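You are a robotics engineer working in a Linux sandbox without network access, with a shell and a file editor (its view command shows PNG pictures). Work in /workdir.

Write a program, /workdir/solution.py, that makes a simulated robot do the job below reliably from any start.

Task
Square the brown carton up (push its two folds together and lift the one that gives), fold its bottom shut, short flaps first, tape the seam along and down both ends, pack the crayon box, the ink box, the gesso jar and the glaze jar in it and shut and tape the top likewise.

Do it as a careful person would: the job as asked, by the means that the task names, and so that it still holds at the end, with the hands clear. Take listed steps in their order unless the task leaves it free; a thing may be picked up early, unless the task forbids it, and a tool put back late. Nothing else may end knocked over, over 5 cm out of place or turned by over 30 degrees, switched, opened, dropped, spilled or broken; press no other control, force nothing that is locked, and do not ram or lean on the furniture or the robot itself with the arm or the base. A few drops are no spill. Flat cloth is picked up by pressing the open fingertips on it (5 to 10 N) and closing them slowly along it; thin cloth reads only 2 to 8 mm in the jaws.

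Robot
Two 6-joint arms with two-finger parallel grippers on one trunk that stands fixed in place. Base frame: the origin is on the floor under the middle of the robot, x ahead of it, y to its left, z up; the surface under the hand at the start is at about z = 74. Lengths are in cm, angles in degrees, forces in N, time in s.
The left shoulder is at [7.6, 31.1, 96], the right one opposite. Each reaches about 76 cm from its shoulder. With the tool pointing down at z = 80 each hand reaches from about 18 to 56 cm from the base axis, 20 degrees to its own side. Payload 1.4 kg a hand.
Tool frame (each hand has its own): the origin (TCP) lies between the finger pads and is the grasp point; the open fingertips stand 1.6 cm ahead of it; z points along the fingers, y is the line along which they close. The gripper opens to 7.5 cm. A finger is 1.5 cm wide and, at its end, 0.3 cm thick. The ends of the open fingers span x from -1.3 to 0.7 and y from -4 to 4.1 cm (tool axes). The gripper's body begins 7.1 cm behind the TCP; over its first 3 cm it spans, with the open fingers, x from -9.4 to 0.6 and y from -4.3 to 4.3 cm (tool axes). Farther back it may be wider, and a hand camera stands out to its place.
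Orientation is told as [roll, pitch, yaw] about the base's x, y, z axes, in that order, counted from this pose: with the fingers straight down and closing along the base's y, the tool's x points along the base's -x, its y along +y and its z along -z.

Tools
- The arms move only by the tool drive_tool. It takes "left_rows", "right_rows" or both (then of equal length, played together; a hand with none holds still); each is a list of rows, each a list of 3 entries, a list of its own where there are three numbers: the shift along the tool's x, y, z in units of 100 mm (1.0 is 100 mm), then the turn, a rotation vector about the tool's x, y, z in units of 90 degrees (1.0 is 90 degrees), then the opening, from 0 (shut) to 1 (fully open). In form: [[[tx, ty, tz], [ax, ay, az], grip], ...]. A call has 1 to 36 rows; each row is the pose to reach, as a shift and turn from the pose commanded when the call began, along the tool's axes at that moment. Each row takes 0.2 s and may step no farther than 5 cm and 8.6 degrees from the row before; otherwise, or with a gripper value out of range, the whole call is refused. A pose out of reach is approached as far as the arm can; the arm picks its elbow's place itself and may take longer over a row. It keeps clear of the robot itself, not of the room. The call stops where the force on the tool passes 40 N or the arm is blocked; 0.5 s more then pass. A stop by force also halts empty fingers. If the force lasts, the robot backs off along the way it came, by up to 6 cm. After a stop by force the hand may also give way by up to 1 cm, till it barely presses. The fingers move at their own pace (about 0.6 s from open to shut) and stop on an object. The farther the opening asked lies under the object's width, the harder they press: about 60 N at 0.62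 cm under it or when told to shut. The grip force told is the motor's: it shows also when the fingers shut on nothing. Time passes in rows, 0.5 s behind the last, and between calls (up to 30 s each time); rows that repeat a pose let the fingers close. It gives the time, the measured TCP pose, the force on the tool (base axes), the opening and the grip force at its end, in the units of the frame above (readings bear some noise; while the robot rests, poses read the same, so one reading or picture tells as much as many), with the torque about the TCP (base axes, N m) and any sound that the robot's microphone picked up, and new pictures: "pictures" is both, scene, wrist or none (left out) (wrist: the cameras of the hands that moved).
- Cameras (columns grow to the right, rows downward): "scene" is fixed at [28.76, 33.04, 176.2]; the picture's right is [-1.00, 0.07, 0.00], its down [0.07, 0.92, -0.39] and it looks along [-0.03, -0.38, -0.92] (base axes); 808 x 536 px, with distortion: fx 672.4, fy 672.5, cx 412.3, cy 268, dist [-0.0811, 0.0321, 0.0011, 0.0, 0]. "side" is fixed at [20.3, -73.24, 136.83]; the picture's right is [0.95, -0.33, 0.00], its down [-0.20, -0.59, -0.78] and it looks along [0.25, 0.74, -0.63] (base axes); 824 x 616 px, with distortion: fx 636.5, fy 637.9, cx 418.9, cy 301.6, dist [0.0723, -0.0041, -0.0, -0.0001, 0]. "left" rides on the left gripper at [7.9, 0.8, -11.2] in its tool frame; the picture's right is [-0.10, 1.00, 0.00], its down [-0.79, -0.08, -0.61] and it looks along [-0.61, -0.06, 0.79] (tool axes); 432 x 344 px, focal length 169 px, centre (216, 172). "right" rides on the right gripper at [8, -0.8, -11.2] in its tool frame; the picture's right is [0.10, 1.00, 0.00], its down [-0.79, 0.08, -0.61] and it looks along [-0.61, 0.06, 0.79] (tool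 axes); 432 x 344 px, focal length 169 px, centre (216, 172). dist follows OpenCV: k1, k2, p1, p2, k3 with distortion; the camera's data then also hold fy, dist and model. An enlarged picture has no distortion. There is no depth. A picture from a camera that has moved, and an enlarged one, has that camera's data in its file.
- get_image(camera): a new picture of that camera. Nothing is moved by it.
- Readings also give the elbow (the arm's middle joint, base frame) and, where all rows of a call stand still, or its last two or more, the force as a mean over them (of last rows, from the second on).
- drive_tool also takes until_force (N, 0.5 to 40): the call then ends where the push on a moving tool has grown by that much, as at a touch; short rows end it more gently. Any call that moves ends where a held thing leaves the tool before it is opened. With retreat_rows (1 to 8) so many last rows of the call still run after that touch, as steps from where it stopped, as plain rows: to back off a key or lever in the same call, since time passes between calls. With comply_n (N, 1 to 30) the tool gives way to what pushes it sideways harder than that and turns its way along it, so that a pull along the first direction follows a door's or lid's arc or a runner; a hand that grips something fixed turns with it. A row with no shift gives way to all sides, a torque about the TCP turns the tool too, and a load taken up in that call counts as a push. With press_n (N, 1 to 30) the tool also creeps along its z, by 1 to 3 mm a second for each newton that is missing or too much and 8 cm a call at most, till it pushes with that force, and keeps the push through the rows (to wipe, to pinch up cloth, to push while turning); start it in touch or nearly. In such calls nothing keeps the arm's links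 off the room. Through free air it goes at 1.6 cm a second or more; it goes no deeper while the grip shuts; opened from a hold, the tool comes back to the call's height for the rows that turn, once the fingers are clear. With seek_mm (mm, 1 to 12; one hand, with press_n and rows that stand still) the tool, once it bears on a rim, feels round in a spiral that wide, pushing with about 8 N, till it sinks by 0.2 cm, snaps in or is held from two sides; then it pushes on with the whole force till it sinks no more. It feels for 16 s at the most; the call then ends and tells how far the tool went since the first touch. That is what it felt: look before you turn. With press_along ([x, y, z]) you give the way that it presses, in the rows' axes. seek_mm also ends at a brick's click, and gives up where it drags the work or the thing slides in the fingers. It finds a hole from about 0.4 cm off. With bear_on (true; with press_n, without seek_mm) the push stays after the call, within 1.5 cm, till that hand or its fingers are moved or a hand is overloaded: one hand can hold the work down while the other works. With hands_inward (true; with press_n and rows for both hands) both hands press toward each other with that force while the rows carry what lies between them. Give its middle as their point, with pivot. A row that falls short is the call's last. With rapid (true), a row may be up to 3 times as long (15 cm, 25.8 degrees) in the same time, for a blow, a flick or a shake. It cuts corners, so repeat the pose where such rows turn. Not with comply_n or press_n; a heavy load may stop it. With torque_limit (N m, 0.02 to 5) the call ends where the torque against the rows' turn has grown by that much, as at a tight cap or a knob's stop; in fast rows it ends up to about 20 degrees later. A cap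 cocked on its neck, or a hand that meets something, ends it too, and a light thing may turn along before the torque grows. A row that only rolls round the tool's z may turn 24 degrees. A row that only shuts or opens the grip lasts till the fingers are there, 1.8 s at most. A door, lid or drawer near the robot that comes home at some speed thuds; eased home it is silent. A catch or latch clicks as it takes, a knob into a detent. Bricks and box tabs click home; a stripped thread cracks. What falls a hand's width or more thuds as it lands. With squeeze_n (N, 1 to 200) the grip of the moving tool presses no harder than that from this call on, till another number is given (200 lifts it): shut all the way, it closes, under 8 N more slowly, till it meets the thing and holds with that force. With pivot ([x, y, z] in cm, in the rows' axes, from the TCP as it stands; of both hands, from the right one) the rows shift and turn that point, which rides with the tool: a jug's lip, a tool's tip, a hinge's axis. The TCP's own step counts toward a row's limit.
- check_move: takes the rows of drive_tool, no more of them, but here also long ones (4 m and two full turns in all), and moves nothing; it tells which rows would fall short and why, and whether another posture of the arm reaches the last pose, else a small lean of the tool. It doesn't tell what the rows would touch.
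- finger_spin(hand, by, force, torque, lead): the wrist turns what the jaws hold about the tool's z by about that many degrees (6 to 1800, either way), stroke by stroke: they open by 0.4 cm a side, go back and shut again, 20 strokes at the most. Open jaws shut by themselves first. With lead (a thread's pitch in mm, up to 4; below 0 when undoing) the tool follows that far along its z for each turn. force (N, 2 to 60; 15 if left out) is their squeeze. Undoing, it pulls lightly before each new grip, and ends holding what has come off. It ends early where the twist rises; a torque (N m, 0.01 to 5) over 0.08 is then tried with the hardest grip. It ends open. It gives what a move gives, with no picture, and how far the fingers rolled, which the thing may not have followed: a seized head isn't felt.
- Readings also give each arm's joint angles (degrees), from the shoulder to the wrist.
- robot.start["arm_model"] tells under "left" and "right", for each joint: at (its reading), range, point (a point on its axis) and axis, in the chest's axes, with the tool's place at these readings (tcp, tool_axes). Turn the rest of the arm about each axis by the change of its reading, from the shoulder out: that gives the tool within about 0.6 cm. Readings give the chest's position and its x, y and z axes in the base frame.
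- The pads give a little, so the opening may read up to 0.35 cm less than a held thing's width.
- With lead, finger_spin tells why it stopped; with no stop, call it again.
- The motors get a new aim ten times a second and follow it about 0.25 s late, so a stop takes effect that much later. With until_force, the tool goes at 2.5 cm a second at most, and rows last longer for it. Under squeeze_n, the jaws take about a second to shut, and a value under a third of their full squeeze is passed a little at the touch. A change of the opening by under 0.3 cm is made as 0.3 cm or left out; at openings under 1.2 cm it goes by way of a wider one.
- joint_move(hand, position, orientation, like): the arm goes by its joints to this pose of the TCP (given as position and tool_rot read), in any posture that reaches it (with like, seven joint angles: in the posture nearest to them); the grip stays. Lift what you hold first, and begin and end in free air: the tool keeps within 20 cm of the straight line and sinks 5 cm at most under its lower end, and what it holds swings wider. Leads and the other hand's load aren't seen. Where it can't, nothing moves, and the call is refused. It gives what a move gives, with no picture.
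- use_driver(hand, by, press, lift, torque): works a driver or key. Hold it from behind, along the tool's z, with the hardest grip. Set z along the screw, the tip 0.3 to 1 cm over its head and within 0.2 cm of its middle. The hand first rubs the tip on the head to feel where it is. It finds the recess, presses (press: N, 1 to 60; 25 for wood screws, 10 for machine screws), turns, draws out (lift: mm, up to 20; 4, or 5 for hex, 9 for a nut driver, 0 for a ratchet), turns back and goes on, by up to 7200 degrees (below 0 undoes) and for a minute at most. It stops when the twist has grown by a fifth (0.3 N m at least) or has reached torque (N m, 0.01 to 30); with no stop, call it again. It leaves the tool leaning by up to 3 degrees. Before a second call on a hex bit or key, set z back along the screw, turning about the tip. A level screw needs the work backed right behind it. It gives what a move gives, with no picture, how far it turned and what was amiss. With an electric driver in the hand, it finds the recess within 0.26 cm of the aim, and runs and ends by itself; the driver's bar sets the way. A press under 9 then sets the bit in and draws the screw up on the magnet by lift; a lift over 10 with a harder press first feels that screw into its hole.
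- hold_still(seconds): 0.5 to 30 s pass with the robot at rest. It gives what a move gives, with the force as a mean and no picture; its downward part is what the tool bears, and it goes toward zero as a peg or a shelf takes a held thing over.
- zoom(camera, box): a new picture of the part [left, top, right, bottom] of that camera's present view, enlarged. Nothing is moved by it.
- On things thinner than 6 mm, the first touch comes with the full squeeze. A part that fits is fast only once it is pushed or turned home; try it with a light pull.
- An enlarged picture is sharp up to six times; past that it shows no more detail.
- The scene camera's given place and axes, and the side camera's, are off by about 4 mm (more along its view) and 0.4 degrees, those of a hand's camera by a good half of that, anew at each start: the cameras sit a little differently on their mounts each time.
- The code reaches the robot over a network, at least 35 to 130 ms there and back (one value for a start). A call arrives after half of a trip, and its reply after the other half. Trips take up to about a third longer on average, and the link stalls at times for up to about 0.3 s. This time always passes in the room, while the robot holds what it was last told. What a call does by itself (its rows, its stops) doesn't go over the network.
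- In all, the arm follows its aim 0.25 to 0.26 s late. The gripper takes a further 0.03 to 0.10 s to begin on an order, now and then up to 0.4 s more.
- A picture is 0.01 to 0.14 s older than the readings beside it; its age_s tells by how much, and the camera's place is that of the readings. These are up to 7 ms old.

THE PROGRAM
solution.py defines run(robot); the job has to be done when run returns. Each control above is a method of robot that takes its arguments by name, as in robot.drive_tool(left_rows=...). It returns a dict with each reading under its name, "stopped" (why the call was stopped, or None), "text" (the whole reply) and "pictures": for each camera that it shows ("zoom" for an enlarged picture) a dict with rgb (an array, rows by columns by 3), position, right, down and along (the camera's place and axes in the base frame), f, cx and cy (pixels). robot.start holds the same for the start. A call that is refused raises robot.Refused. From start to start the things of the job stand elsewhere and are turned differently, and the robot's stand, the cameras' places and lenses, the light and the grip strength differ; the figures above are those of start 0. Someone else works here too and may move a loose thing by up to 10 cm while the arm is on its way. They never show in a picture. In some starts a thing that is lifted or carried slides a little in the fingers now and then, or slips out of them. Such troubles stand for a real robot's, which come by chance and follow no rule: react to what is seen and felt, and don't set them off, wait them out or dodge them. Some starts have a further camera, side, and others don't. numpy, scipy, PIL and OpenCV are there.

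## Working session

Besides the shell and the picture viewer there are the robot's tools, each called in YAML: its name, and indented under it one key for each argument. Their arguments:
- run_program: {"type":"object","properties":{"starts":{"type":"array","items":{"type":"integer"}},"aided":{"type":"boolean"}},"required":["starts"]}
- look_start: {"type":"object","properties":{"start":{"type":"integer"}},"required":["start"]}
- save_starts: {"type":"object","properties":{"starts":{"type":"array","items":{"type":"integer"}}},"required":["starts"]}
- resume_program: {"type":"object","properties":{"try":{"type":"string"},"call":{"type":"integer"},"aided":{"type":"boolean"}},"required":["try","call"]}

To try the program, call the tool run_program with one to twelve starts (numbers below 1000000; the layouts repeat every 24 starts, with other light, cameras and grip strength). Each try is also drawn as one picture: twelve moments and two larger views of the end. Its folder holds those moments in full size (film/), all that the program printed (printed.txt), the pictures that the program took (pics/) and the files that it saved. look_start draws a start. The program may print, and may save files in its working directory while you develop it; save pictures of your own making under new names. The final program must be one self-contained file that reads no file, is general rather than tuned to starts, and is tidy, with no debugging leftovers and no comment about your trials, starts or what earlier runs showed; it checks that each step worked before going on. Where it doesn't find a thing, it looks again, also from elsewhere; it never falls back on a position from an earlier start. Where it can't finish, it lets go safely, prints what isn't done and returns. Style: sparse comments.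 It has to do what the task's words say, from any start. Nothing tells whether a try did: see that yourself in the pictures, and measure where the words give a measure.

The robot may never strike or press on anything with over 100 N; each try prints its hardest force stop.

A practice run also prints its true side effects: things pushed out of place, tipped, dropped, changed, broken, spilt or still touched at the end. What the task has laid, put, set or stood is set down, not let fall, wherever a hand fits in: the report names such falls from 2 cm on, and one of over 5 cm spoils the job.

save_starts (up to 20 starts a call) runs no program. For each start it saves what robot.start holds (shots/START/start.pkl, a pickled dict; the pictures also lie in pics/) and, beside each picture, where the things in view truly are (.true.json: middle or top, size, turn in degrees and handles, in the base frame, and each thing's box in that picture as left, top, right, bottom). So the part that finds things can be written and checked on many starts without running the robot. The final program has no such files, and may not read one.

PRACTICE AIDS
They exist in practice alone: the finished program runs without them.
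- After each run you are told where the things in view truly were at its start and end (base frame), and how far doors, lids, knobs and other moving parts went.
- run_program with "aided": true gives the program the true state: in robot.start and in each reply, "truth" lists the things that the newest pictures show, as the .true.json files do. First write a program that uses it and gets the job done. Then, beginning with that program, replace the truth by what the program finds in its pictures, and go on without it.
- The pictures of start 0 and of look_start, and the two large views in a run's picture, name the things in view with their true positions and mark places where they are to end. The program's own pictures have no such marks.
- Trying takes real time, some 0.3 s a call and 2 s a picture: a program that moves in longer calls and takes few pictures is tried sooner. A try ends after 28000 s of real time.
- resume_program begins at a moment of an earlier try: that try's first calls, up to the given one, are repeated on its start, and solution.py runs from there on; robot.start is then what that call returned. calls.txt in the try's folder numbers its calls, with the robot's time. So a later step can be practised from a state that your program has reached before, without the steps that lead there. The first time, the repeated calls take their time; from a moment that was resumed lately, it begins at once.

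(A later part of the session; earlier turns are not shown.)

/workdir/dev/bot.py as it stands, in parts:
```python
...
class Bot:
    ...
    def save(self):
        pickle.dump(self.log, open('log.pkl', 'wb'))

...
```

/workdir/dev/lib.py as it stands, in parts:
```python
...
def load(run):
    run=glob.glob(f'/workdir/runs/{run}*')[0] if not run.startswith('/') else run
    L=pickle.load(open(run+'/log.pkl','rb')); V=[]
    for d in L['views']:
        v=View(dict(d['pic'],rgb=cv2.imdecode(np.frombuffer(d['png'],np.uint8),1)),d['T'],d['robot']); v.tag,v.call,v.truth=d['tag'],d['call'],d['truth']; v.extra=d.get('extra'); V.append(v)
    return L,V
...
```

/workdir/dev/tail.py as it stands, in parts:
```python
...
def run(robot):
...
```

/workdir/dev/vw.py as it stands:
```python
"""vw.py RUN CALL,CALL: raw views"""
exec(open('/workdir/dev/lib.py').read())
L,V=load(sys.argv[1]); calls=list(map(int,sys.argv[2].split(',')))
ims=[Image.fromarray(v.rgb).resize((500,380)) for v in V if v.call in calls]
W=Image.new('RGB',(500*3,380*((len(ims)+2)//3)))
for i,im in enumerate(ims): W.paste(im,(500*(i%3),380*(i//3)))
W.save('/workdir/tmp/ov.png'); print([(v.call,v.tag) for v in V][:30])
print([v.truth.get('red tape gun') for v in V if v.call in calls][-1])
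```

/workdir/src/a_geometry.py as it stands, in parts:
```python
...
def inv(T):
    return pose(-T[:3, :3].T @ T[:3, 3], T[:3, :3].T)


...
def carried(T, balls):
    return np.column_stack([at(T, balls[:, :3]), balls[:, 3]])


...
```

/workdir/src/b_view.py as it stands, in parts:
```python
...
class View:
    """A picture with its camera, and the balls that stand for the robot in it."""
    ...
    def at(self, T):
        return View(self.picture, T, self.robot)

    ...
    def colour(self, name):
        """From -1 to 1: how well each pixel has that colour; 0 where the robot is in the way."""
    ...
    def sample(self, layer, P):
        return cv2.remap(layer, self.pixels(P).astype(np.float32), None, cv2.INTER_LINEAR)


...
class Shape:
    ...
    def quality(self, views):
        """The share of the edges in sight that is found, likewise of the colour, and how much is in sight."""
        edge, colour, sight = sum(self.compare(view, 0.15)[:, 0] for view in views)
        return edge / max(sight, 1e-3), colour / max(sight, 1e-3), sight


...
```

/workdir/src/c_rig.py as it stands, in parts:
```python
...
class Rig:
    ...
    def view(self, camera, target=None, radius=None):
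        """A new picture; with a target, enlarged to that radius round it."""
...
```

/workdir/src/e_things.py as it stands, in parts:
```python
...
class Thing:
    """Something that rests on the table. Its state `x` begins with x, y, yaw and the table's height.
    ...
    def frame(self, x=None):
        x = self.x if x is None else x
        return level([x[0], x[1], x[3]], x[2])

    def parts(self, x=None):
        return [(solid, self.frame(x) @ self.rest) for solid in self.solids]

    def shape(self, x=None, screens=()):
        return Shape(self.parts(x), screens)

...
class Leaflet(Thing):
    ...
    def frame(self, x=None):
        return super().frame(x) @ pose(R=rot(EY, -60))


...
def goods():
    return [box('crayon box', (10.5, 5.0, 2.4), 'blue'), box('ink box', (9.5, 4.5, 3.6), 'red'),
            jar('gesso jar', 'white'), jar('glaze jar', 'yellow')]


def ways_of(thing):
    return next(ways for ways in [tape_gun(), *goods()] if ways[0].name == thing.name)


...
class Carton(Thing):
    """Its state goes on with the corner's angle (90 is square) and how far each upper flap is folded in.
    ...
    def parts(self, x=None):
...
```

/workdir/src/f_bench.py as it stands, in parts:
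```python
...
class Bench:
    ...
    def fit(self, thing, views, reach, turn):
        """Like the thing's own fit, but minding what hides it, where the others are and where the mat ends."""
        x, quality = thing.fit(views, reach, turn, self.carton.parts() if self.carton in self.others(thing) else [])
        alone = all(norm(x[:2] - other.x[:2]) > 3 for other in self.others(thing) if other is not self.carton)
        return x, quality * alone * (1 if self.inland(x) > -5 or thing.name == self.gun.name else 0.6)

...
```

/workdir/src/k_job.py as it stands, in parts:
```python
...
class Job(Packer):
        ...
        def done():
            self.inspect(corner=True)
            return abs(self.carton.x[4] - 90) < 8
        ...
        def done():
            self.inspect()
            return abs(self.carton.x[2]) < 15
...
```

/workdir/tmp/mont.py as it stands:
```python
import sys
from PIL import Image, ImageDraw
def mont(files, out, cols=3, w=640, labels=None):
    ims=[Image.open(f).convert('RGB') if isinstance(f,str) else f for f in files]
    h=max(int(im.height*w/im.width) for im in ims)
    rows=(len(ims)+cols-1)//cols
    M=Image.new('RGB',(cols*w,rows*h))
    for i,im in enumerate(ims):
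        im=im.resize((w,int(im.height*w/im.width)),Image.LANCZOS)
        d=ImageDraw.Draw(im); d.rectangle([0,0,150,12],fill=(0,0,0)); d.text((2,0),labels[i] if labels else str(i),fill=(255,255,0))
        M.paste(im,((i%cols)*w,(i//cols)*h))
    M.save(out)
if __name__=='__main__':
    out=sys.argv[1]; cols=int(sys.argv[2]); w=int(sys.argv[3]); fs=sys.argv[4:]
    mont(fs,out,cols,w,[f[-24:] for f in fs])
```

```bash
cd /workdir; cat src/i_gun.py; cat src/i_tape.py
```

```text
# ---------------------------------------------------------------- the tape gun

# The hand on the gun's handle: grips to turn it on the table, and the grip to work with.
TURNING = [tool(HANDLE + [along, 0, -0.5], pitch=pitch) for along, pitch in ((3.5, 20), (3.5, 28), (2, 35), (0, 40))]
WORKING = pose(HANDLE + [3.5, 0, -0.7], axes([sin(25), 0, -cos(25)], EX))
HEEL = TIP + 0.6 * EX


class GunHandler(Handler):
    gun_home = None

    def round_dock(self):
        """What the gun is to stay clear of on the table."""
        beyond_mat = Block(np.eye(4), [0, -150, 0], [150, self.right - 6, self.table + 2])
        return [self.board(), beyond_mat, Block(self.carton.frame(), [-9, -12, -20], [9, 12, 20])] + [thing.shape() for thing in self.loose]

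    def turning_room(self, grip):
        return min(self.grip_room('right', self.gun, grip, [self.board()], x) for x in (self.gun.x, self.gun_home))

    def gun_way(self, goal):
        """The gun is drawn back before it turns, and turned before it is pushed home."""
        A, B = (self.gun.frame(x) @ self.held['right'][1] for x in (None, goal))
        late = 2.0 if B[0, 3] < A[0, 3] else 0.5
        return [pose(blend(A, B, s)[:3, 3], blend(A, B, s ** late)[:3, :3]) for s in np.linspace(0, 1, 7)]

    def slide_gun(self, pick_goal):
        """Turns the gun on the table, for the wrist cannot take the working grip the way it lies."""
        rig, gun = self.rig, self.gun
        self.grasp('right', gun, lambda: choose(TURNING, self.turning_room, 1, 'take the tape gun'))
        if self.gun_home is None:
            self.gun_home = gun.x.copy()
        goal = pick_goal()
        way = self.gun_way(goal)
        rig.glide(*[{'right': moved(T, 0.2 * EZ)} for T in way], {'right': way[-1]}, cm=1, deg=4)
        gun.x = goal.copy()
        self.let_go('right', self.opening(gun))
        rig.glide({'right': moved(way[-1], 3 * EZ)}, {'right': backed(way[-1])}, cm=1.5)

    def gun_dock(self):
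        (gun, turning), others = self.held['right'], self.round_dock()
        pivot = at(gun.frame(self.gun_home), turning[:3, 3])

        def dock(dx, dy, yaw):
            return np.array([*(pivot + [dx, dy, 0] - rot(EZ, yaw) @ turning[:3, 3])[:2], yaw, self.table])

        def room(x):
            swept = np.vstack([carried(T @ inv(turning), gun.balls) for T in self.gun_way(x)[2:]])
            return min(*(self.grip_room('right', gun, grip, others, x) for grip in (turning, WORKING)),
                       at(gun.frame(x), HANDLE)[0] - self.front - 2, *(block.gap(swept) - 0.5 for block in others))

        docks = [dock(dx, dy, yaw) for dx in (-4, -7, -2, -10, 0, -13, -16) for dy in (0, 2, -1.5, 4) for yaw in (36, 30, 42, 24, 50)]
        return choose(docks, room, 1.2, 'turn the tape gun')

    def take_gun(self):
        if self.gun_home is None or self.grip_room('right', self.gun, WORKING, self.neighbours(self.gun)) < 0:
            self.slide_gun(self.gun_dock)
        self.grasp('right', self.gun, lambda: WORKING)
        self.lift('right')


# ---------------------------------------------------------------- a fallen tape gun

# The handle's tail, and how it moves toward the roller and up between the gun's lying and its hanging.
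TAIL, HOIST = HANDLE - 3 * EX, ((0, 0), (1, 8), (3, 15), (8, 20.5), (13, 23), (19, 23.7), (19, 27))
# How the gun may lie to be taken as usual, the best first.
HANDY = np.array([36, 20, 55, 0, 72, -22])


class GunRescuer(GunHandler):
    def gun_handy(self):
        return self.gun.rest[2, 2] > 0.5 and abs(wrap(self.gun.x[2] - 25)) < 55 and best(TURNING, self.turning_room, 0)[0] > -0.7

    def gun_places(self, gun, yaws):
        """Free places on the right of the mat."""
        others = self.round_dock()
        spots = product(self.front + np.array([14, 17, 11, 20, 8]), self.right + np.array([11, 8, 14, 5, 18]))
        places = [np.array([*spot, yaw, self.table]) for yaw, spot in product(yaws, spots)]
        return [x for x in places if min(block.gap(carried(gun.frame(x), gun.balls)) for block in others) > 0.5]

    def handling_room(self, gun, grip, x):
        return self.grip_room('right', gun, grip, self.round_dock() + [Touched(gun.shape(x))], x)

    def tail_grip(self, gun, pitch):
        return tool(at(gun.rest, TAIL), 180 * (gun.rest[2, 2] < 0), pitch, point=PAD)

    def hoisting(self, gun, x, pitch):
        """The room on the hand's way with the handle's tail from where the gun lies to where it hangs, and that way."""
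        G, others = gun.frame(x), self.round_dock()
        # The pads hinder its swing, so at the top the hand leans it toward the side on which it lies.
        pitches = [pitch, 40, 40 + 22 * gun.rest[2, 2]]
        way = [G @ pose([along, 0, up]) @ self.tail_grip(gun, np.interp(up, [0, 15, 23], pitches)) for along, up in HOIST]
        room = self.handling_room(gun, self.tail_grip(gun, pitch), x)
        return min(room, self.merit('right', way[2::2], others, 0.3, load=PALM[:0])) if room > -1 else room, way

    def best_hoist(self, x):
        return best((25, 10, 40), lambda pitch: self.hoisting(self.gun, x, pitch)[0], 1)

    def steep_grips(self):
        return [tool(at(self.gun.rest, HANDLE + 2 * EX), heading, pitch, point=PAD) for pitch in (0, 15, -15, 30) for heading in (0, 180)]

    def best_swivel(self):
        """The room, and a grip and a place, to bring the gun's handle toward the robot or, if it is overturned, away."""
        gun = self.gun
        grips = [grip for grip in self.steep_grips() if self.handling_room(gun, grip, gun.x) > 0]
        if gun.rest[2, 2] > 0:
            places = self.gun_places(gun, HANDY)
        else:
            places = [x for x in self.gun_places(gun, (180, 160, 200, 140)) if self.best_hoist(x)[0] > 0.5]
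            places += self.gun_places(gun, (95, 80))
        return best(product(grips, places), lambda option: self.handling_room(gun, *option), 1)

    def swivel_gun(self):
        grip, goal = self.best_swivel()[1]
        note('swivel', goal, grip[:3, 2])
        self.grasp('right', self.gun, lambda: grip)
        self.lift('right')
        self.set_down('right', goal)

    def draw_gun(self):
        """Draws the gun within reach, with the shut fingertips pressed on its middle."""
        rig, gun, others = self.rig, self.gun, self.round_dock()

        def finger(x, up, force=0.0):
            p = at(gun.frame(x) @ gun.rest, [-1.5, -1.5, 2.6]) + (2.7 + up) * EZ
            options = [tool(p, bearing(p - rig.arm['right'].base) + turn, pitch, point=HEEL) for pitch in (35, 48, 60) for turn in (0, 25, -25)]
            T = choose(options, lambda T: self.merit('right', [T], others), 1.5, 'reach the tape gun')
            return {'right': self.push('right', T, -force * EZ, HEEL)}

        room = lambda x: max(self.handling_room(gun, grip, x) for grip in self.steep_grips())
        goal = choose(self.gun_places(gun, gun.x[2] + np.array([0, 20, -20])), room, 1, 'draw the tape gun nearer')
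        note('draw', goal)
        rig.grip['right'], self.astray = 0.0, gun
        self.hover(gun, lambda: finger(gun.x, 5))
        rig.glide(finger(gun.x, 1), finger(gun.x, 0, 14), cm=1, rest=1)
        # The soft arm trails its aim.
        beyond = goal + np.r_[4 * unit(goal[:2] - gun.x[:2]), 0, 0]
        rig.glide(*[finger(x, 0, 14) for x in np.linspace(gun.x, beyond, 4)], cm=0.8, deg=3, rest=1)
        rig.glide({'right': rig.tcp('right')}, finger(goal, 6), cm=1.5)
        gun.x = goal

    def overturn_gun(self):
        """Lifts the gun by its tail till it hangs in the loose fingers, and lays it down the other way."""
        rig, gun, upright = self.rig, self.gun, tape_gun()[0]
        options = product(self.gun_places(upright, HANDY), (25, 10, 40))
        goal, pitch = choose(options, lambda option: self.hoisting(upright, *option)[0], 1, 'lay the tape gun down')
        self.grasp('right', gun, lambda: self.tail_grip(gun, self.best_hoist(gun.x)[1]), 9)
        way = self.hoisting(gun, gun.x, self.best_hoist(gun.x)[1])[1] + self.hoisting(upright, goal, pitch)[1][::-1]
        note('relay', goal, pitch)
        try:
            rig.glide(*[{'right': T} for T in way[:len(HOIST) + 1]], cm=1, deg=4, rest=3)
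            rig.glide(*[{'right': T} for T in way[len(HOIST) + 1:]], cm=1, deg=4, rest=1)
            gun.x = goal
        finally:
            self.astray = gun
            self.let_go('right', self.opening(gun))
        rig.glide({'right': moved(way[-1], 3 * EZ)}, {'right': backed(way[-1])}, cm=1.5)

    def lean_gun_over(self):
        """Takes a gun that stands on its rim by the sides of its roller or roll, and lowers it onto its plate."""
        rig, gun, upright, others = self.rig, self.gun, tape_gun()[0], self.round_dock()
        # Jaws that meet the gun a little askew turn it square to them.
        grip = lambda askew, p, pitch, heading: tool(p, heading, pitch, askew, point=PAD - 1.4 * EZ)
        hands = product((0, 15, -15), (at(gun.rest, ROLLER), 9.6 * EZ), (0, 20, -20, 40, 55), (0, 180))
        hands = [hand for hand in hands if self.handling_room(gun, grip(*hand), gun.x) > -0.3][:10]

        def leaning(rise, x, hand):
            T = upright.frame(x) @ inv(gun.rest) @ pose(-2.8 * EY, rot(EX, -rise)) @ pose(2.8 * EY) @ grip(0, *hand[1:])
            return [moved(T, 8 * EZ), T, moved(T, -5 * T[:3, 2])]

        room = lambda option: self.merit('right', leaning(*option), others, 1, load=PALM[:0])
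        places = self.gun_places(upright, (*HANDY, 90, 180, 150, -150, -90))
        rise, goal, hand = choose(product((20, 35, 48), places, hands), room, 1, 'lay the tape gun down')
        note('lean', rise, goal, hand)
        above, low, away = leaning(rise, goal, hand)
        self.grasp('right', gun, lambda: grip(*hand))
        self.lift('right')
        self.travel('right', above)
        rig.glide({'right': low}, cm=1, rest=1)
        gun.x, self.astray = goal, gun
        self.let_go('right', 1.0)
        rig.glide({'right': away}, {'right': moved(away, 6 * EZ)}, cm=0.7)

    def find_fallen(self, thing):
        """A fallen gun is also brought back to where it can be taken as usual."""
        for _ in range(6):
            super().find_fallen(thing)
            self.astray, up = None, thing.rest[2, 2]
            if thing is not self.gun or self.gun_handy():
                return
            if abs(up) < 0.5:
                self.lean_gun_over()
            elif up < 0 and self.best_hoist(thing.x)[0] >= 0:
                self.overturn_gun()
            elif self.best_swivel()[0] >= 0:
                self.swivel_gun()
            else:
                self.draw_gun()


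# ---------------------------------------------------------------- taping

# Where the roller's middle runs, from the middle of the seam, and how hard it has to press for the tape to stick.
END, TOP, LOW, PRESS = LENGTH / 2 + BOARD + ROLLER_RADIUS, BOARD + ROLLER_RADIUS, -7.0, 5.0


class Taper(GunRescuer):
    def gauge_gun(self):
        """Measures how the gun sits in the hand, as the cameras see it."""
        T, (gun, grip) = self.rig.tcp('right'), self.held['right']
        place = lambda x: T @ nudge([0, 0, 0, 0, x[6], 0]) @ inv(grip) @ nudge(x[:6])
        build = lambda x: Shape([(solid, place(x)) for solid in gun.solids], self.carton.parts())
        views = self.look(place(np.zeros(7))[:3, 3], 20)
        slips = [[along, 0, down, 0, 0, 0, turn] for along in (0, 1, -1) for down in (0, -0.8, -1.6, -2.4) for turn in (0, -5, 5)]
        x = max(slips, key=lambda x: build(np.array(x, float)).score(views, 0.5)[0])
        x = refine(build, x, views, [1, 1, 1, 3, 3, 3, 4])
        note('gauge', x, np.array(build(x).quality(views)), len(views))
        if build(x).quality(views)[0] < FOUND or norm(at(inv(place(x)), T[:3, 3]) - grip[:3, 3]) > 1.4:
            raise Trouble('the tape gun does not sit well in the hand')
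        self.hold('right', gun, inv(place(x)) @ T)

    def roller(self, rim, grip, y, z, lean, force=(0, 0)):
        """The right hand with the roller at y, z from the middle of the seam, the handle leaning the way of the tape."""
        T = rim @ pose([0, y, z], rot(EX, -lean) @ axes(-EX, -EZ)) @ pose(-ROLLER) @ grip
        return self.push('right', T, rim[:3, 1:3] @ force, at(inv(grip), ROLLER))

    def astride(self, rim, z, force=0.0):
        """The open left hand on both long flaps."""
        return self.push('left', rim @ tool([0, 5 + 0.4 * max(z - 7, 0), z], -90, 55, point=HEEL), -force * EZ, HEEL)

    def aside(self, rim, z, force=0.0):
        """The shut left hand on the carton's far left corner, out of the gun's way."""
        return self.push('left', rim @ tool([6.5, 8, z], -140, 50, twist=-30, point=HEEL), -force * EZ, HEEL)

    def taping_room(self, spot):
        rim, left, blocks = self.carton.rim(spot), self.rig.arm['left'], self.neighbours(self.carton, self.gun)
        lefts = [self.aside(rim, 0), self.aside(rim, 3), self.aside(rim, 0, 22), self.astride(rim, 11), self.astride(rim, 0, 18)]
        stations = [(-END - 5, LOW, 0), (-END, LOW, 0, (PRESS, 0)), (-END - 0.5, 0.5, 0), (-END - 2.5, 4, 15),
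                    (END + 1.6, TOP, 55), (END + 1.6, -2, 55), (END + 10, LOW, 5)]
        rights = [self.roller(rim, WORKING, *station) for station in stations]
        holder = left.balls(left.joints(lefts[0]))
        return min(self.merit('left', lefts, blocks), self.merit('right', rights, [], 0.3, holder + [0, 0, 0, 3]),
                   self.merit('right', rights, blocks, 0.3, holder, carried(inv(WORKING), self.gun.balls)))

    def taping_spot(self, tilt):
        """Where the carton can be taped, and drawn to by its far flap."""
        blocks = self.neighbours(self.carton)
        pinches = lambda spot: [self.flap_pinch(self.carton.rim(spot), FAR, tilt, 42, out) for out in (0, 6)]
        room = lambda spot: min(self.taping_room(spot), self.merit('left', pinches(spot), blocks))
        return choose(self.spots(False, *TAPING), room, 1, 'tape the carton')

    def tape(self):
        """Runs tape up the right end, along the seam and down the left end, while the left hand holds the carton down."""
        rig, carton = self.rig, self.carton
        roller = lambda *where: {'right': self.roller(carton.rim(), self.held['right'][1], *where)}
        astride = lambda *where: {'left': self.astride(carton.rim(), *where)}
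        aside = lambda *where: {'left': self.aside(carton.rim(), *where)}
        roller_is = lambda: at(inv(carton.rim()) @ rig.tcp('right') @ inv(self.held['right'][1]), ROLLER)[1:]

        def bear_down(hand, force):
            rig.glide(hand(3), cm=1.5)
            rig.glide(hand(2, 3), hand(BOARD, force), cm=0.7, rest=1)
            note('hold', at(inv(carton.rim()) @ rig.tcp('left'), HEEL))
            if abs(at(inv(carton.rim()) @ rig.tcp('left'), HEEL)[2]) > 1:
                raise Trouble('the left hand does not bear on the flaps')

        def set_roller(y, z, lean, force):
            rig.glide(roller(y, z, lean), roller(y, z, lean, force), cm=0.5, deg=2, rest=2)
            note('set', roller_is(), rig.heard)
            if norm(roller_is() - (y, z)) > 2.2:
                raise Trouble('the roller does not bear on the carton')
            return roller_is()

        def roll(*stations):
            rig.glide(*[roller(*station) for station in stations], cm=0.6, deg=2.5, rest=1)
            note('rolled', roller_is(), rig.heard)
            self.check_hold('right')
            if 'rip' not in rig.heard:
                raise Trouble('the tape does not stick')

        low = -5.2 if self.taped else LOW
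        self.make_room(self.taping_room, TAPING, -1)
        self.take_gun()
        rig.grip['left'] = 1.0
        self.hover(carton, lambda: {**astride(11), **roller(-END - 5, low, 0)})
        self.gauge_gun()
        rig.glide(astride(7), cm=1.5)
        bear_down(astride, 18)
        try:
            rig.glide(roller(-END - 1.5, low, 0), cm=1.5)
            y = set_roller(-END, low, 0, (PRESS, 0))[0]
            roll((y, low, 0, (PRESS, 0)), (y, -0.7, 0, (PRESS, 0)))
            rig.glide(roller(y, 0, 0, (1.5, 0)), roller(y, TOP + 0.3, 8), roller(-LENGTH / 2 + 1, TOP + 0.6, 0), cm=0.6, deg=2)
            z = set_roller(-LENGTH / 2 + 1, TOP, 0, (0, -1.5 * PRESS))[1]
            roll((-LENGTH / 2 + 1, z, 0, (0, -1.5 * PRESS)), (-3, z, 0, (0.5, -1.5 * PRESS)))
            rig.glide(astride(BOARD), astride(3), cm=1.5)
            rig.grip['left'] = 0.0
            bear_down(aside, 22)
            roll((4, z, 30, (0.5, -1.3 * PRESS)), (LENGTH / 2 - 1, z, 55, (0.5, -PRESS)))
            rig.glide(roller(LENGTH / 2, z, 55, (0.5, -1)), roller(END + 1.6, z, 55), roller(END + 1.6, -2, 55), cm=0.6, deg=2, rest=2)
            y = set_roller(END, -2, 55, (-PRESS, -0.5))[0]
            roll((y, -2, 55, (-PRESS, -0.5)), (y, low, 55, (-PRESS, -0.5)))
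            for out in range(0, 13, 2):
                rig.glide(roller(END + out, low, max(55 - 5 * out, 0)), cm=0.7, deg=3)
                if 'snap' in rig.heard:
                    break
            note('cut', out, rig.heard)
            carton.x[5:] = 90
        finally:
            self.leave_carton()
        self.set_down('right')

    def seam_taped(self):
        """Whether the flaps lie flat, and no stretch of the seam or of its ends is seen to be bare."""
        carton = self.carton
        views = self.inspect()
        carton.scan(views, LONG, (90, 58, 50, 42, 34))
        if carton.x[5 + FAR] < 90:
            carton.x[[5 + flap for flap in SHORT]] = 70
            return False
        carton.x[5:] = 90
        right_end = at(carton.rim(), -END * EY)
        self.watch('right', right_end, carton.x[2] - 135, (45, 55, 35), 45)
        views = views + [self.rig.view('right', right_end, 15)]
        stretches = [((0, y, BOARD), EZ) for y in np.linspace(-9.5, 9.5, 7)]
        stretches += [((0, end * (LENGTH / 2 + BOARD), z), end * EY) for end in (1, -1) for z in (-1.2, -3)]
        seen = np.full(len(stretches), np.nan)
        for view in views:
            rim, redness = carton.rim(carton.fit([view], 1.4, 0)[0]), np.log(cv2.blur(view.rgb, (5, 5)) + 5.0) @ [1, 0, -1]
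            for i, (p, normal) in enumerate(stretches):
                P = at(rim, [p + off * normal + np.outer([-4.2, -1.1, 1.1, 4.2], EX) for off in (0, 0.4, -0.4)])
                if unit(view.eye - P[0, 1]) @ rim[:3, :3] @ normal > 0.25 and view.sample(view.unhidden(), P).min() > 0.9:
                    # Tape is redder than the card on both sides of it.
                    card, tape, more_tape, more_card = view.sample(redness, P).T
                    seen[i] = np.fmax(seen[i], np.minimum(tape - card, more_tape - more_card).max())
        note('tape', seen)
        return not (seen < 0.12).any()

    def leave_carton(self):
        """Takes the gun off whichever face it is on, so far that the tape is cut, and lifts the left hand."""
        rig, rim, grip = self.rig, self.carton.rim(), self.held['right'][1]
        roller = lambda *where: {'right': self.roller(rim, grip, *where)}
        gun = inv(rim) @ rig.tcp('right') @ inv(grip)
        (_, y, z), lean = at(gun, ROLLER), max(bearing(-gun[2:0:-1, 0]), 15)
        y += 2 * np.sign(y) * (abs(y) > LENGTH / 2)
        rig.glide({'right': rig.tcp('right')}, roller(y, z, lean), cm=1)
        rig.glide({'left': rig.tcp('left')}, {'left': backed(rig.tcp('left'))}, cm=1.5)
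        self.park('left')
        rig.glide(roller(y, 4, lean), roller(0, 10, 10), cm=2)
```

```bash
cd /workdir; python3 dev/vw.py 091_start608 172,173,174,175,190,191,192 >/dev/null; grep -n -i -E "gun|tape" runs/091_start608/*.txt | grep -v notes | head; python3 - <<'E'
from PIL import Image
import glob
print(sorted(glob.glob('/workdir/runs/091_start608/film/*')))
E
for s in 602 603 609 610; do echo == $s; grep -E "PRINT|THUD|STOP|fallen" runs/091_start$s/notes.txt | cut -c1-200; done
```

```text
['/workdir/runs/091_start608/film/00_0s.png', '/workdir/runs/091_start608/film/01_22s.png', '/workdir/runs/091_start608/film/02_41s.png', '/workdir/runs/091_start608/film/03_68s.png', '/workdir/runs/091_start608/film/04_98s.png', '/workdir/runs/091_start608/film/05_134s.png', '/workdir/runs/091_start608/film/06_187s.png', '/workdir/runs/091_start608/film/07_250s.png', '/workdir/runs/091_start608/film/08_306s.png', '/workdir/runs/091_start608/film/09_403s.png', '/workdir/runs/091_start608/film/10_493s.png', '/workdir/runs/091_start608/film/11_605s.png']
== 602
#283 t710 PRINT Trying again: the fingers missed the crayon box.
#291 t722    . fallen [(array([  46.7,   -3. , -167. ,   73.8]), 0.6040134002653487), (array([  45.5 ,   -0.75, -158.5 ,   73.8 ]), 0.2335038416478287)]
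#360 t850 PRINT Trying again: the ink box is out of reach.
== 603
== 609
#64 t133 PRINT Trying again: the carton did not give.
#91 t197 PRINT Trying again: a fingertip slipped off its fold.
#333 t839 PRINT Trying again: the fingers missed the crayon box.
#341 t851    . fallen [(array([  38.55,    2.95, -131.  ,   73.4 ]), 0.6656159535663453), (array([  37.95,    3.85, -131.  ,   73.4 ]), 0.28653115072372587)]
== 610
#334 t786 STOP stopped in row 5 (right hand): the held thing left the tool; the commanded pose is now the measured one
#334 t786 PRINT Trying again: a move was cut short: stopped in row 5 (right hand): the held thing left the tool; the commanded pose is now the measured one.
#342 t796    . fallen [(array([  39.27,    5.87, -152.  ,   73.1 ]), 0.6493754439405623), (array([  39.17,    6.07, -154.  ,   73.1 ]), 0.3600120788017818)]
#400 t898 PRINT Trying again: the fingers missed the gesso jar.
#408 t910    . fallen [(array([ 46.55,  -1.05, -40.  ,  73.1 ]), 0.6860747452435387), (array([28.4 ,  8.05, -1.5 , 73.1 ]), 0.1314202179035569)]
#460 t1001 PRINT Trying again: the glaze jar is out of reach.
```

View /workdir/tmp/ov.png

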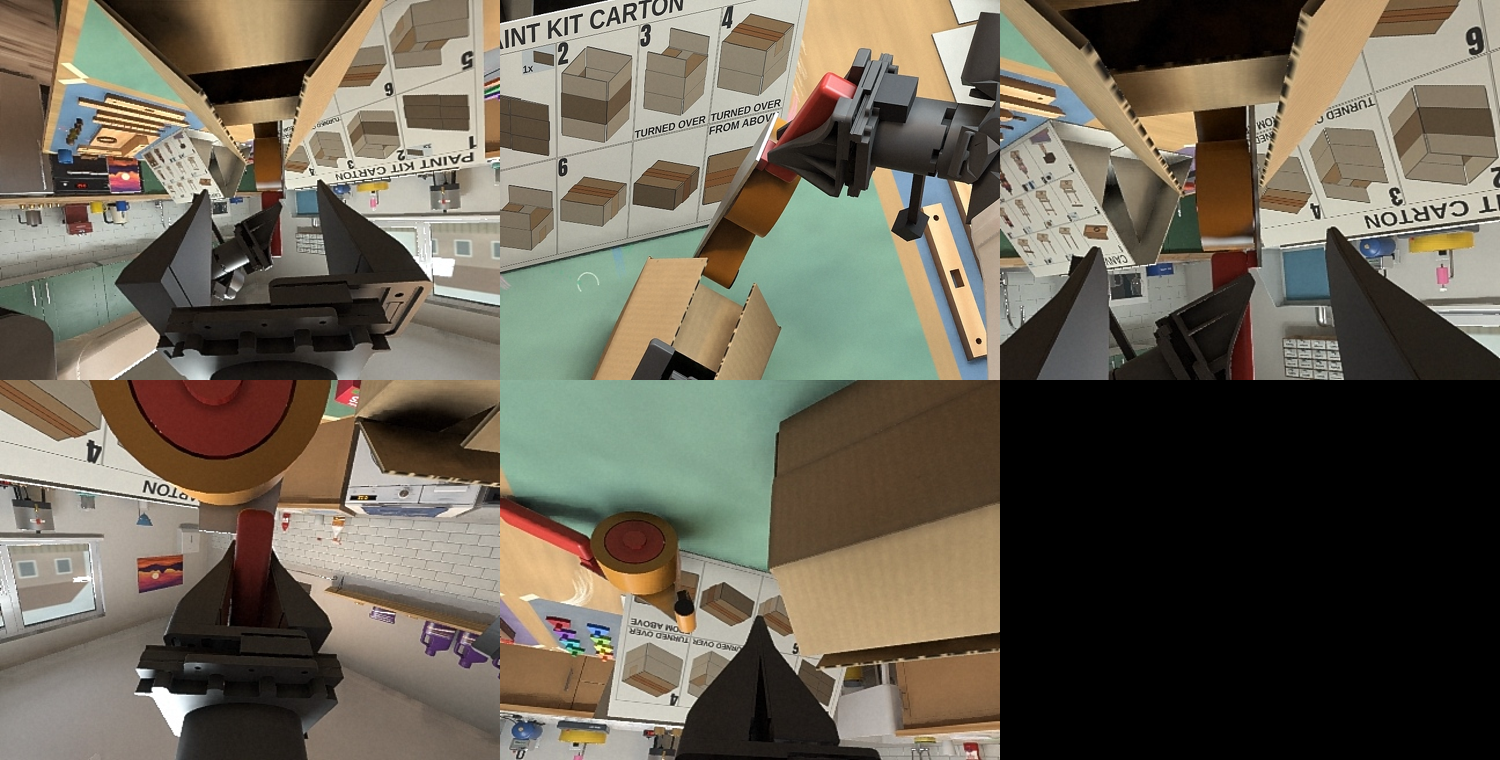

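```bash
cd /workdir; python3 - <<'E'
exec(open('/workdir/dev/lib.py').read())
L,V=load('091_start608')
print([(v.call,v.tag) for v in V if 176<v.call<200])
ims=[Image.fromarray(v.rgb).resize((600,460)) for v in V if 186<=v.call<=191]
ims.append(Image.open('/workdir/runs/091_start608/film/10_493s.png').convert('RGB').resize((600,460)))
ims.append(Image.open('/workdir/runs/091_start608/film/11_605s.png').convert('RGB').resize((600,460)))
W=Image.new('RGB',(1800,460*((len(ims)+2)//3)))
for i,im in enumerate(ims): W.paste(im,(600*(i%3),460*(i//3)))
W.save('/workdir/tmp/ov.png')
E
sed -n 176,196p runs/091_start608/calls.txt; ls runs/091_start608
```

```text
[(189, 'scene'), (190, 'right'), (193, 'scene'), (194, 'left'), (195, 'right'), (199, 'scene')]
176 433.2 s drive_tool
177 434.4 s drive_tool
178 438.6 s drive_tool
179 439.8 s drive_tool
180 440.7 s drive_tool
181 442.9 s drive_tool
182 446.1 s drive_tool
183 453.3 s drive_tool
184 454.4 s joint_move
185 458.2 s drive_tool
186 460.8 s hold_still
187 463.4 s drive_tool
188 464.1 s joint_move
189 464.2 s zoom
190 464.3 s zoom
191 493.4 s drive_tool
192 495.2 s drive_tool
193 495.3 s zoom
194 495.4 s zoom
195 495.4 s zoom
196 503.6 s drive_tool
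calls.txt
film
film.png
log.pkl
notes.txt
pics
printed.txt
solution.py
```

View /workdir/tmp/ov.png

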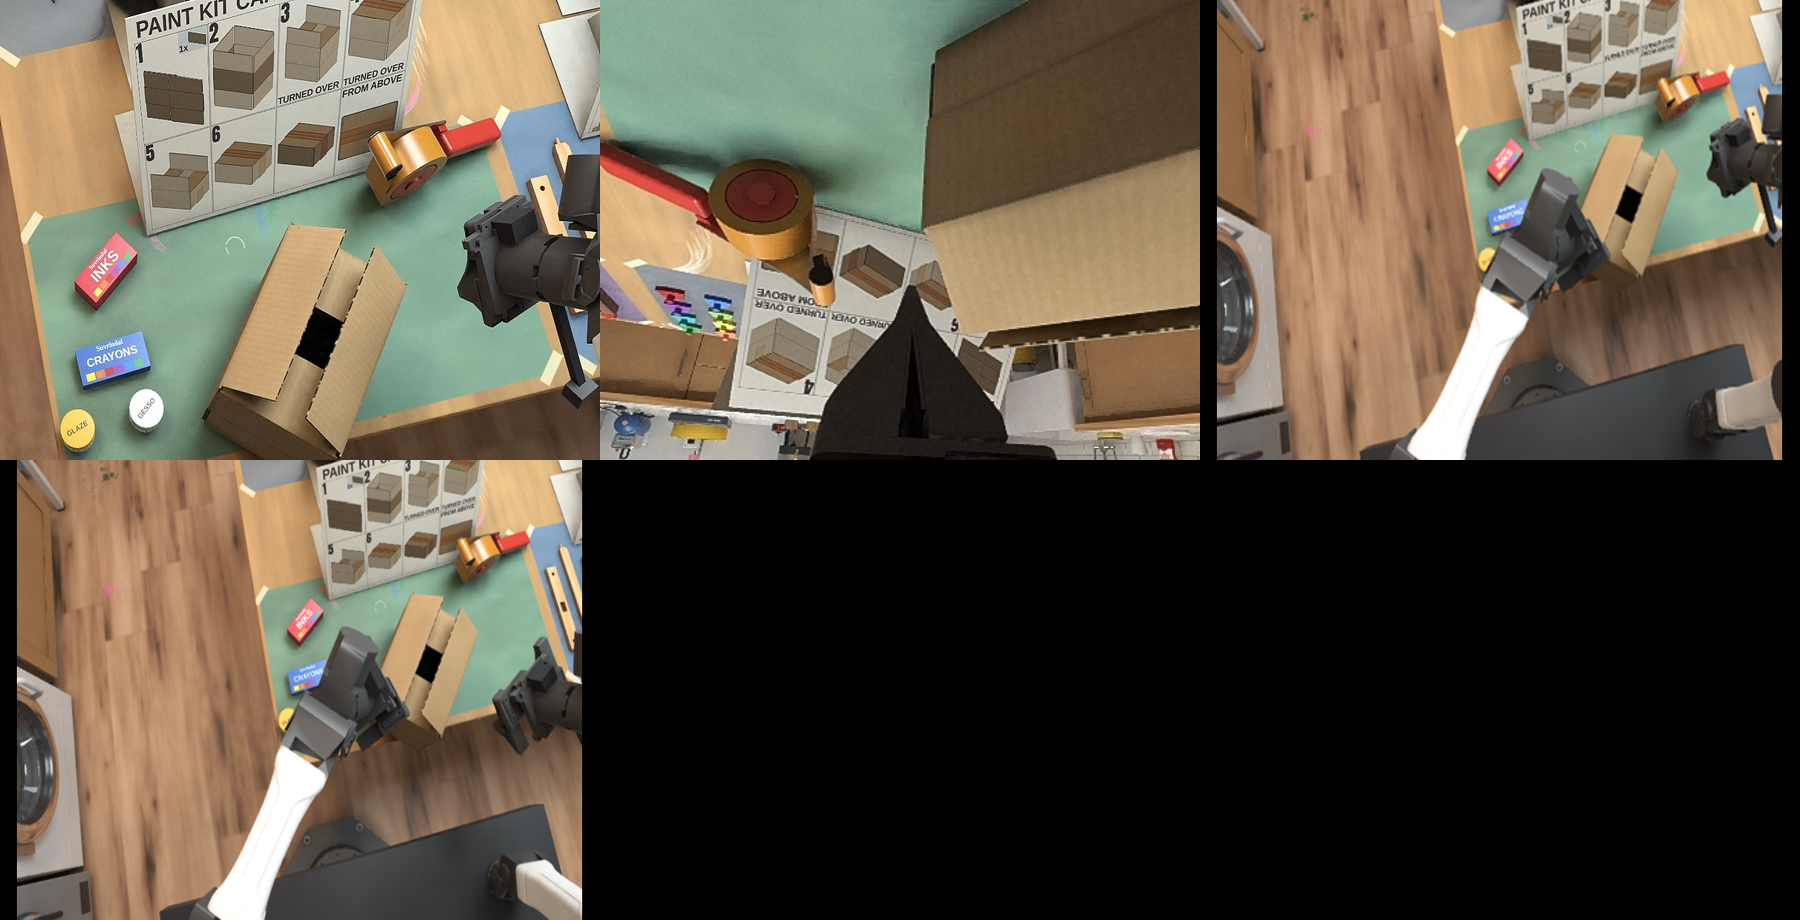

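```bash
cd /workdir; cat dev/lib.py; echo ------; cat tmp/an104.py | head -50; echo ------; cat dev/mk2.py | head -120; echo -----; cat tmp/edge3.py
```

```text
import glob,os,sys,pickle,time,json
for f in sorted(glob.glob('/workdir/src/*.py')): exec(compile(open(f).read(),f,'exec'))
from PIL import Image, ImageDraw
sys.path.insert(0,'/workdir/tmp')
from mont import mont
np.set_printoptions(suppress=True, precision=2, linewidth=200)
def load(run):
    run=glob.glob(f'/workdir/runs/{run}*')[0] if not run.startswith('/') else run
    L=pickle.load(open(run+'/log.pkl','rb')); V=[]
    for d in L['views']:
        v=View(dict(d['pic'],rgb=cv2.imdecode(np.frombuffer(d['png'],np.uint8),1)),d['T'],d['robot']); v.tag,v.call,v.truth=d['tag'],d['call'],d['truth']; v.extra=d.get('extra'); V.append(v)
    return L,V
def plan_rgb(v,T,x0,x1,y0,y1,step):
    X,Y=np.meshgrid(np.arange(x0,x1,step),np.arange(y1,y0,-step))
    uv=v.pixels(at(T,np.dstack([X,Y,0*X]))).astype(np.float32)
    return cv2.remap(v.rgb,uv[...,0],uv[...,1],cv2.INTER_CUBIC)
def gridded(img,x0,y1,step,every=2):
    im=Image.fromarray(img); d=ImageDraw.Draw(im,'RGBA')
    for x in range(int(np.ceil(x0/every))*every,int(x0+img.shape[1]*step),every):
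        c=(x-x0)/step; d.line([c,0,c,im.height],fill=(255,255,0,70)); d.text((c+2,2),f'{x}',fill=(0,0,255))
    for y in range(int(y1//every)*every,int(y1-img.shape[0]*step),-every):
        r=(y1-y)/step; d.line([0,r,im.width,r],fill=(255,255,0,70)); d.text((2,r),f'{y}',fill=(0,0,255))
    return im
def overlay(v,shapes,margin=25,crop=True,colour=(255,0,255)):
    im=Image.fromarray(v.rgb); U=[v.pixels(s.edges[s.visible(s.edges,v.eye)]) for s in shapes]; A=np.vstack(U)
    lo=np.maximum(A.min(0)-margin,0) if crop else np.zeros(2); hi=np.minimum(A.max(0)+margin,v.size) if crop else v.size
    if (hi-lo).min()<8: lo,hi=np.zeros(2),v.size
    m=(lo+hi)/2; h=max((hi-lo)[0]/4,(hi-lo)[1]/3); lo=np.round(m-[2*h,1.5*h]); hi=np.round(m+[2*h,1.5*h])
    k=640/(hi-lo)[0]; im=im.crop((*lo,*hi)).resize((640,480),Image.BICUBIC); d=ImageDraw.Draw(im)
    for u in A: c=(u+0.5-lo)*k; d.ellipse([*(c-1.1),*(c+1.1)],fill=colour)
    return im
------
exec(open('/workdir/dev/lib.py').read())
exec(open('/workdir/dev/tail.py').read().split('def true_state')[0].replace('import pickle','import pickle'))
START=pickle.load(open('/workdir/shots/0/start.pkl','rb'))
class Fake:
    class Refused(Exception): pass
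    start=START
def job_at(run,k):
    global REC
    REC=Fake()
    blob=pickle.load(open(glob.glob(f'/workdir/runs/{run}*')[0]+'/log.pkl','rb'))['marks'][k][1]
    fresh = [Carton(), tape_gun()[0], Leaflet(), *[w[0] for w in goods()]]
    return thaw(pickle.loads(zlib.decompress(blob)), {}, {t.name: t for t in fresh})
if __name__=='__main__':
    j=job_at('064_start104',7)
    c=j.carton
    print(c.x,c.lower,j.leaflet.x,j.gun.x,j.front,[t.x for t in j.loose])
    goals=j.spots(False)
    print(np.array(goals[:24:2]))
    blocks=j.neighbours(c)
    for side in SIGN:
      sign=SIGN[side]; arm=j.rig.arm[side]
      for pitch,lean,swing in product((30,45,15),(40,33,48),(0,0.4)):
        out=[]
        for o,lift in ((4,4),(3,0),(0,0)):
            K=c.frame(); p=np.array([0,sign*(LENGTH/2+BOARD+o),-1.25])
            T=tool(at(K,p)+lift*EZ,c.x[2]*(1-swing),pitch,-sign*lean,sign*12,LEAD[side])
            q=arm.joints(T); balls=arm.balls(q,0)
            out.append('m%.0f(%d) b%.1f'%(arm.margin(q),np.minimum(q-arm.LOW,arm.HIGH-q).argmin(),min(b.gap(balls) for b in blocks))+'[%d]'%np.argmin([b.gap(balls) for b in blocks])+' t%.1f'%min(b.gap(balls[:-5])-1 for b in TRUNK))
        print(side,pitch,lean,swing,*out,sep=' | ')
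------
"""mk2.py LAST [RUN FIRST] [extra.py]"""
import sys,glob,pickle,base64
a=[x for x in sys.argv[1:] if not x.endswith('.py')]; ex=[x for x in sys.argv[1:] if x.endswith('.py')]
src=''.join(open(f).read() for f in sorted(glob.glob('/workdir/src/*.py')))+open('/workdir/dev/tail.py').read()+''.join('\n\n'+open(f).read() for f in ex)
last=int(a[0]); first=base=0; state=''
if len(a)>1:
    run=glob.glob(f'/workdir/runs/{a[1]}*')[0]; first=int(a[2])
    base,blob=pickle.load(open(run+'/log.pkl','rb'))['marks'][first]; state=base64.b64encode(blob).decode()
    print('resume',run.split('/')[-1],'call',base)
open('/workdir/solution.py','w').write(src+f'\nFIRST, LAST, BASE, STATE = {first}, {last}, {base}, {state!r}\n')
compile(open('/workdir/solution.py').read(),'solution.py','exec')
-----
exec(open('/workdir/tmp/an104.py').read().split("if __name__")[0])
class Stop(Exception): pass
def note(*a): raise Stop(a)
def plan(j,way,x):
    out=[]; g=j.gun; vars(g).update(vars(tape_gun()[way])); g.x=np.array([*x,j.table],float)
    Handler.find_fallen=lambda s,t:None
    j.grasp=lambda *a:None
    for _ in range(6):
        try: j.find_fallen(g); return out+['OK']
        except Stop as e:
            a=e.args[0]; goal=a[2] if a[0]=='lean' else a[1]; out.append(a[0]+str(goal[:3].round().astype(int).tolist()).replace(' ',''))
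            if a[0] in ('lean','relay'): vars(g).update(vars(tape_gun()[0]))
            g.x=goal.copy()
        except Trouble as e: return out+[str(e)[29:]]
    return out
for run in sys.argv[1:]:
    j=job_at(run,7); j.unload('right')
    print(run,j.front,j.right,j.carton.x[:3])
    for way,x in [(0,(55,-42,137)),(0,(39.4,-42.3,131)),(0,(55,-44,180)),(0,(52,-44,-140)),(0,(50,-50,90)),(0,(50,-45,-60)),(0,(58,-50,20)),(1,(55,-42,137)),(1,(55,-44,180)),(1,(52,-48,90)),(1,(50,-45,30)),(1,(50,-45,-40)),(2,(58.2,-49,127.5)),(2,(50,-45,30))]:
        t0=time.time(); print('  ',way,x,*plan(j,way,x),round(time.time()-t0))
```

```bash
cd /workdir; nproc; cat > tmp/ins2.py <<'E'
exec(open('/workdir/dev/lib.py').read())
import re
from multiprocessing import Pool
def judge(view,carton,name,contents,mask=True):
    floor=Thing.frame(carton); walls=carton.parts()
    if mask: view=View(view.picture,view.T,np.vstack([view.robot,carried(floor,contents)]))
    out=[]; thing=next(w[0] for w in goods() if w[0].name==name)
    for way in ways_of(thing):
        way.x=carton.x[:4]+[0,0,90,0.5]
        way.x=way.fit([view],9,90,walls)[0]
        out.append((way,*way.shape(None,walls).quality([view])))
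    X,Y=np.mgrid[-7.5:8:0.5,-10.5:11:0.5]
    area=(view.sample(view.colour(thing.colour),at(floor,np.dstack([X,Y,np.full(X.shape,3.5)])))>0).sum()/4
    return out,area
def one(run):
    try: L,V=load(run)
    except Exception as e: return ''
    carton=Carton(); carton.lying=False; carton.lower=np.full(4,90.0); contents=np.zeros((0,4)); done=set(); txt=''
    names=['crayon box','ink box','gesso jar','glaze jar']
    for line in open(run+'/notes.txt'):
        m=re.match(r'#(\d+) .*see carton \[(.*?)\]',line)
        if m: carton.x=np.array(m.group(2).split(),float)
        m=re.match(r'#(\d+) .*inside (\w+ \w+) ',line)
        if m and m.group(1) not in done:
            done.add(m.group(1)); name=m.group(2)
            vs=[v for v in V if v.tag=='right' and abs(v.call-int(m.group(1)))<=1]
            if not vs: continue
            v=vs[-1]
            fmt=lambda o,a:' '.join('%.2f/%.2f/%.2f'%w[1:] for w in o)+' A%.0f'%a
            o,a=judge(v,carton,name,contents)
            txt+=f'{run[-12:]} P {name[:5]} '+fmt(o,a)+'\n'
            w=next((w for w in o if w[1]>0.45 and w[3]>0.25),None)
            if w: contents=np.vstack([contents,carried(inv(Thing.frame(carton))@w[0].frame(),w[0].balls+[0,0,0,0.6])])
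            k=names.index(name)
            for other in names[k+1:k+3]:
                txt+=f'{run[-12:]} N {other[:5]} '+fmt(*judge(v,carton,other,contents))+'\n'
    return txt
if __name__=='__main__':
    runs=sorted(glob.glob('/workdir/runs/091_*')+glob.glob('/workdir/runs/074_*')+glob.glob('/workdir/runs/071_*'))
    with Pool(os.cpu_count()) as p: open('/workdir/tmp/ins2.txt','w').write(''.join(p.map(one,runs,1)))
E
time OMP_NUM_THREADS=1 OPENBLAS_NUM_THREADS=1 python3 tmp/ins2.py; python3 - <<'E'
import numpy as np,collections
D=collections.defaultdict(list)
for l in open('/workdir/tmp/ins2.txt'):
    a=l.split(); D[a[1],a[2]].append([*map(float,a[-3].split('/')),*map(float,a[-2].split('/')),float(a[-1][1:])])
np.set_printoptions(precision=2,suppress=True,linewidth=200)
for k,v in sorted(D.items()):
    v=np.array(v); print(k,len(v)); print('   min',v.min(0)); print('   p10',np.percentile(v,10,0)); print('   p90',np.percentile(v,90,0)); print('   max',v.max(0))
E
```

```text
2
('N', 'gesso') 66
   min [ 0.19 -0.45  0.02  0.27  0.    0.19  0.  ]
   p10 [ 0.26 -0.34  0.08  0.3   0.    0.21  0.  ]
   p90 [ 0.52 -0.01  0.46  0.51  0.    0.67  0.  ]
   max [0.79 0.   0.48 0.63 0.   0.68 0.  ]
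('N', 'glaze') 66
   min [ 0.19 -0.38  0.02  0.24  0.    0.19  0.  ]
   p10 [ 0.24 -0.29  0.1   0.3   0.    0.2   0.  ]
   p90 [ 0.65 -0.    0.41  0.47  0.    0.67  0.  ]
   max [0.79 0.   0.48 0.62 0.   0.68 0.  ]
('N', 'ink') 33
   min [ 0.19 -0.37  0.04  0.4  -0.38  0.11  0.  ]
   p10 [ 0.3  -0.3   0.13  0.48 -0.29  0.17  0.  ]
   p90 [ 0.61  0.    0.4   0.67 -0.03  0.38  0.  ]
   max [ 0.74 -0.    0.42  0.8  -0.    0.39  0.  ]
('P', 'crayo') 33
   min [ 0.69  0.3   0.5   0.08  0.41  0.46 34.  ]
   p10 [ 0.72  0.5   0.51  0.14  0.59  0.46 40.  ]
   p90 [ 0.83  0.7   0.6   0.35  0.89  0.56 50.  ]
   max [ 0.84  0.78  0.6   0.4   1.03  0.56 50.  ]
('P', 'gesso') 33
   min [ 0.32 -0.75  0.24  0.24  0.    0.25  0.  ]
   p10 [ 0.82  0.06  0.46  0.34  0.    0.37 10.  ]
   p90 [ 0.88  0.97  0.62  0.56  0.    0.65 20.  ]
   max [ 0.88  1.04  0.67  0.61  0.    0.68 21.  ]
('P', 'glaze') 33
   min [ 0.87 -0.38  0.4   0.29  0.    0.2   0.  ]
   p10 [ 0.87 -0.09  0.5   0.31  0.    0.2   6.  ]
   p90 [ 0.89  0.66  0.5   0.55  0.    0.36 19.8 ]
   max [ 0.9   0.77  0.5   0.58  0.    0.45 22.  ]
('P', 'ink') 33
   min [ 0.47  0.5   0.33  0.12  0.6   0.25 32.  ]
   p10 [ 0.71  0.55  0.38  0.19  0.73  0.35 37.2 ]
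   p90 [ 0.79  0.67  0.53  0.32  1.06  0.53 43.  ]
   max [ 0.86  0.86  0.53  0.42  1.52  0.57 46.  ]
real	0m34.309s
user	1m4.642s
sys	0m1.142s
```

```bash
cd /workdir; python3 - <<'E'
for l in open('/workdir/tmp/ins2.txt'):
    a=l.split(); u=[*map(float,a[-3].split('/'))]; A=float(a[-1][1:])
    if a[1]=='P' and A<9 or a[1]=='N' and u[0]>0.5 and u[2]>0.2: print(l,end='')
E
```

```text
071_start314 P glaze 0.89/-0.23/0.50 0.55/0.00/0.21 A5
071_start316 N ink b 0.55/-0.18/0.38 0.50/-0.20/0.36 A0
071_start319 N ink b 0.61/-0.23/0.27 0.70/-0.27/0.24 A0
071_start320 N ink b 0.52/-0.25/0.34 0.50/-0.24/0.34 A0
071_start322 N ink b 0.53/-0.18/0.38 0.54/-0.21/0.34 A0
071_start322 P glaze 0.89/-0.17/0.50 0.39/0.00/0.36 A6
071_start329 P gesso 0.85/-0.16/0.60 0.38/0.00/0.57 A7
071_start331 P gesso 0.80/-0.75/0.67 0.24/0.00/0.68 A0
071_start331 P glaze 0.87/-0.38/0.47 0.55/0.00/0.22 A0
071_start333 N ink b 0.53/-0.24/0.37 0.52/-0.22/0.35 A0
074_start420 N ink b 0.58/-0.28/0.36 0.52/-0.25/0.34 A0
074_start420 P glaze 0.88/0.09/0.50 0.45/0.00/0.31 A8
074_start431 N ink b 0.56/-0.25/0.29 0.60/-0.25/0.26 A0
074_start431 P glaze 0.88/0.02/0.48 0.37/0.00/0.31 A6
091_start600 N ink b 0.66/-0.30/0.23 0.66/-0.30/0.22 A0
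091_start600 P glaze 0.90/-0.04/0.40 0.58/0.00/0.22 A2
091_start601 N ink b 0.55/-0.26/0.25 0.59/-0.07/0.17 A0
091_start602 N ink b 0.51/-0.20/0.39 0.51/-0.19/0.38 A0
091_start603 N ink b 0.52/-0.23/0.42 0.53/-0.18/0.36 A0
091_start604 N ink b 0.52/-0.22/0.40 0.49/-0.24/0.38 A0
091_start605 N ink b 0.74/-0.30/0.25 0.80/-0.01/0.12 A0
091_start605 P glaze 0.87/-0.09/0.50 0.36/0.00/0.30 A6
091_start609 N ink b 0.51/-0.25/0.38 0.52/-0.25/0.35 A0
091_start611 N ink b 0.58/-0.21/0.34 0.55/-0.20/0.31 A0
091_start611 P gesso 0.32/-0.07/0.24 0.56/0.00/0.33 A0
```

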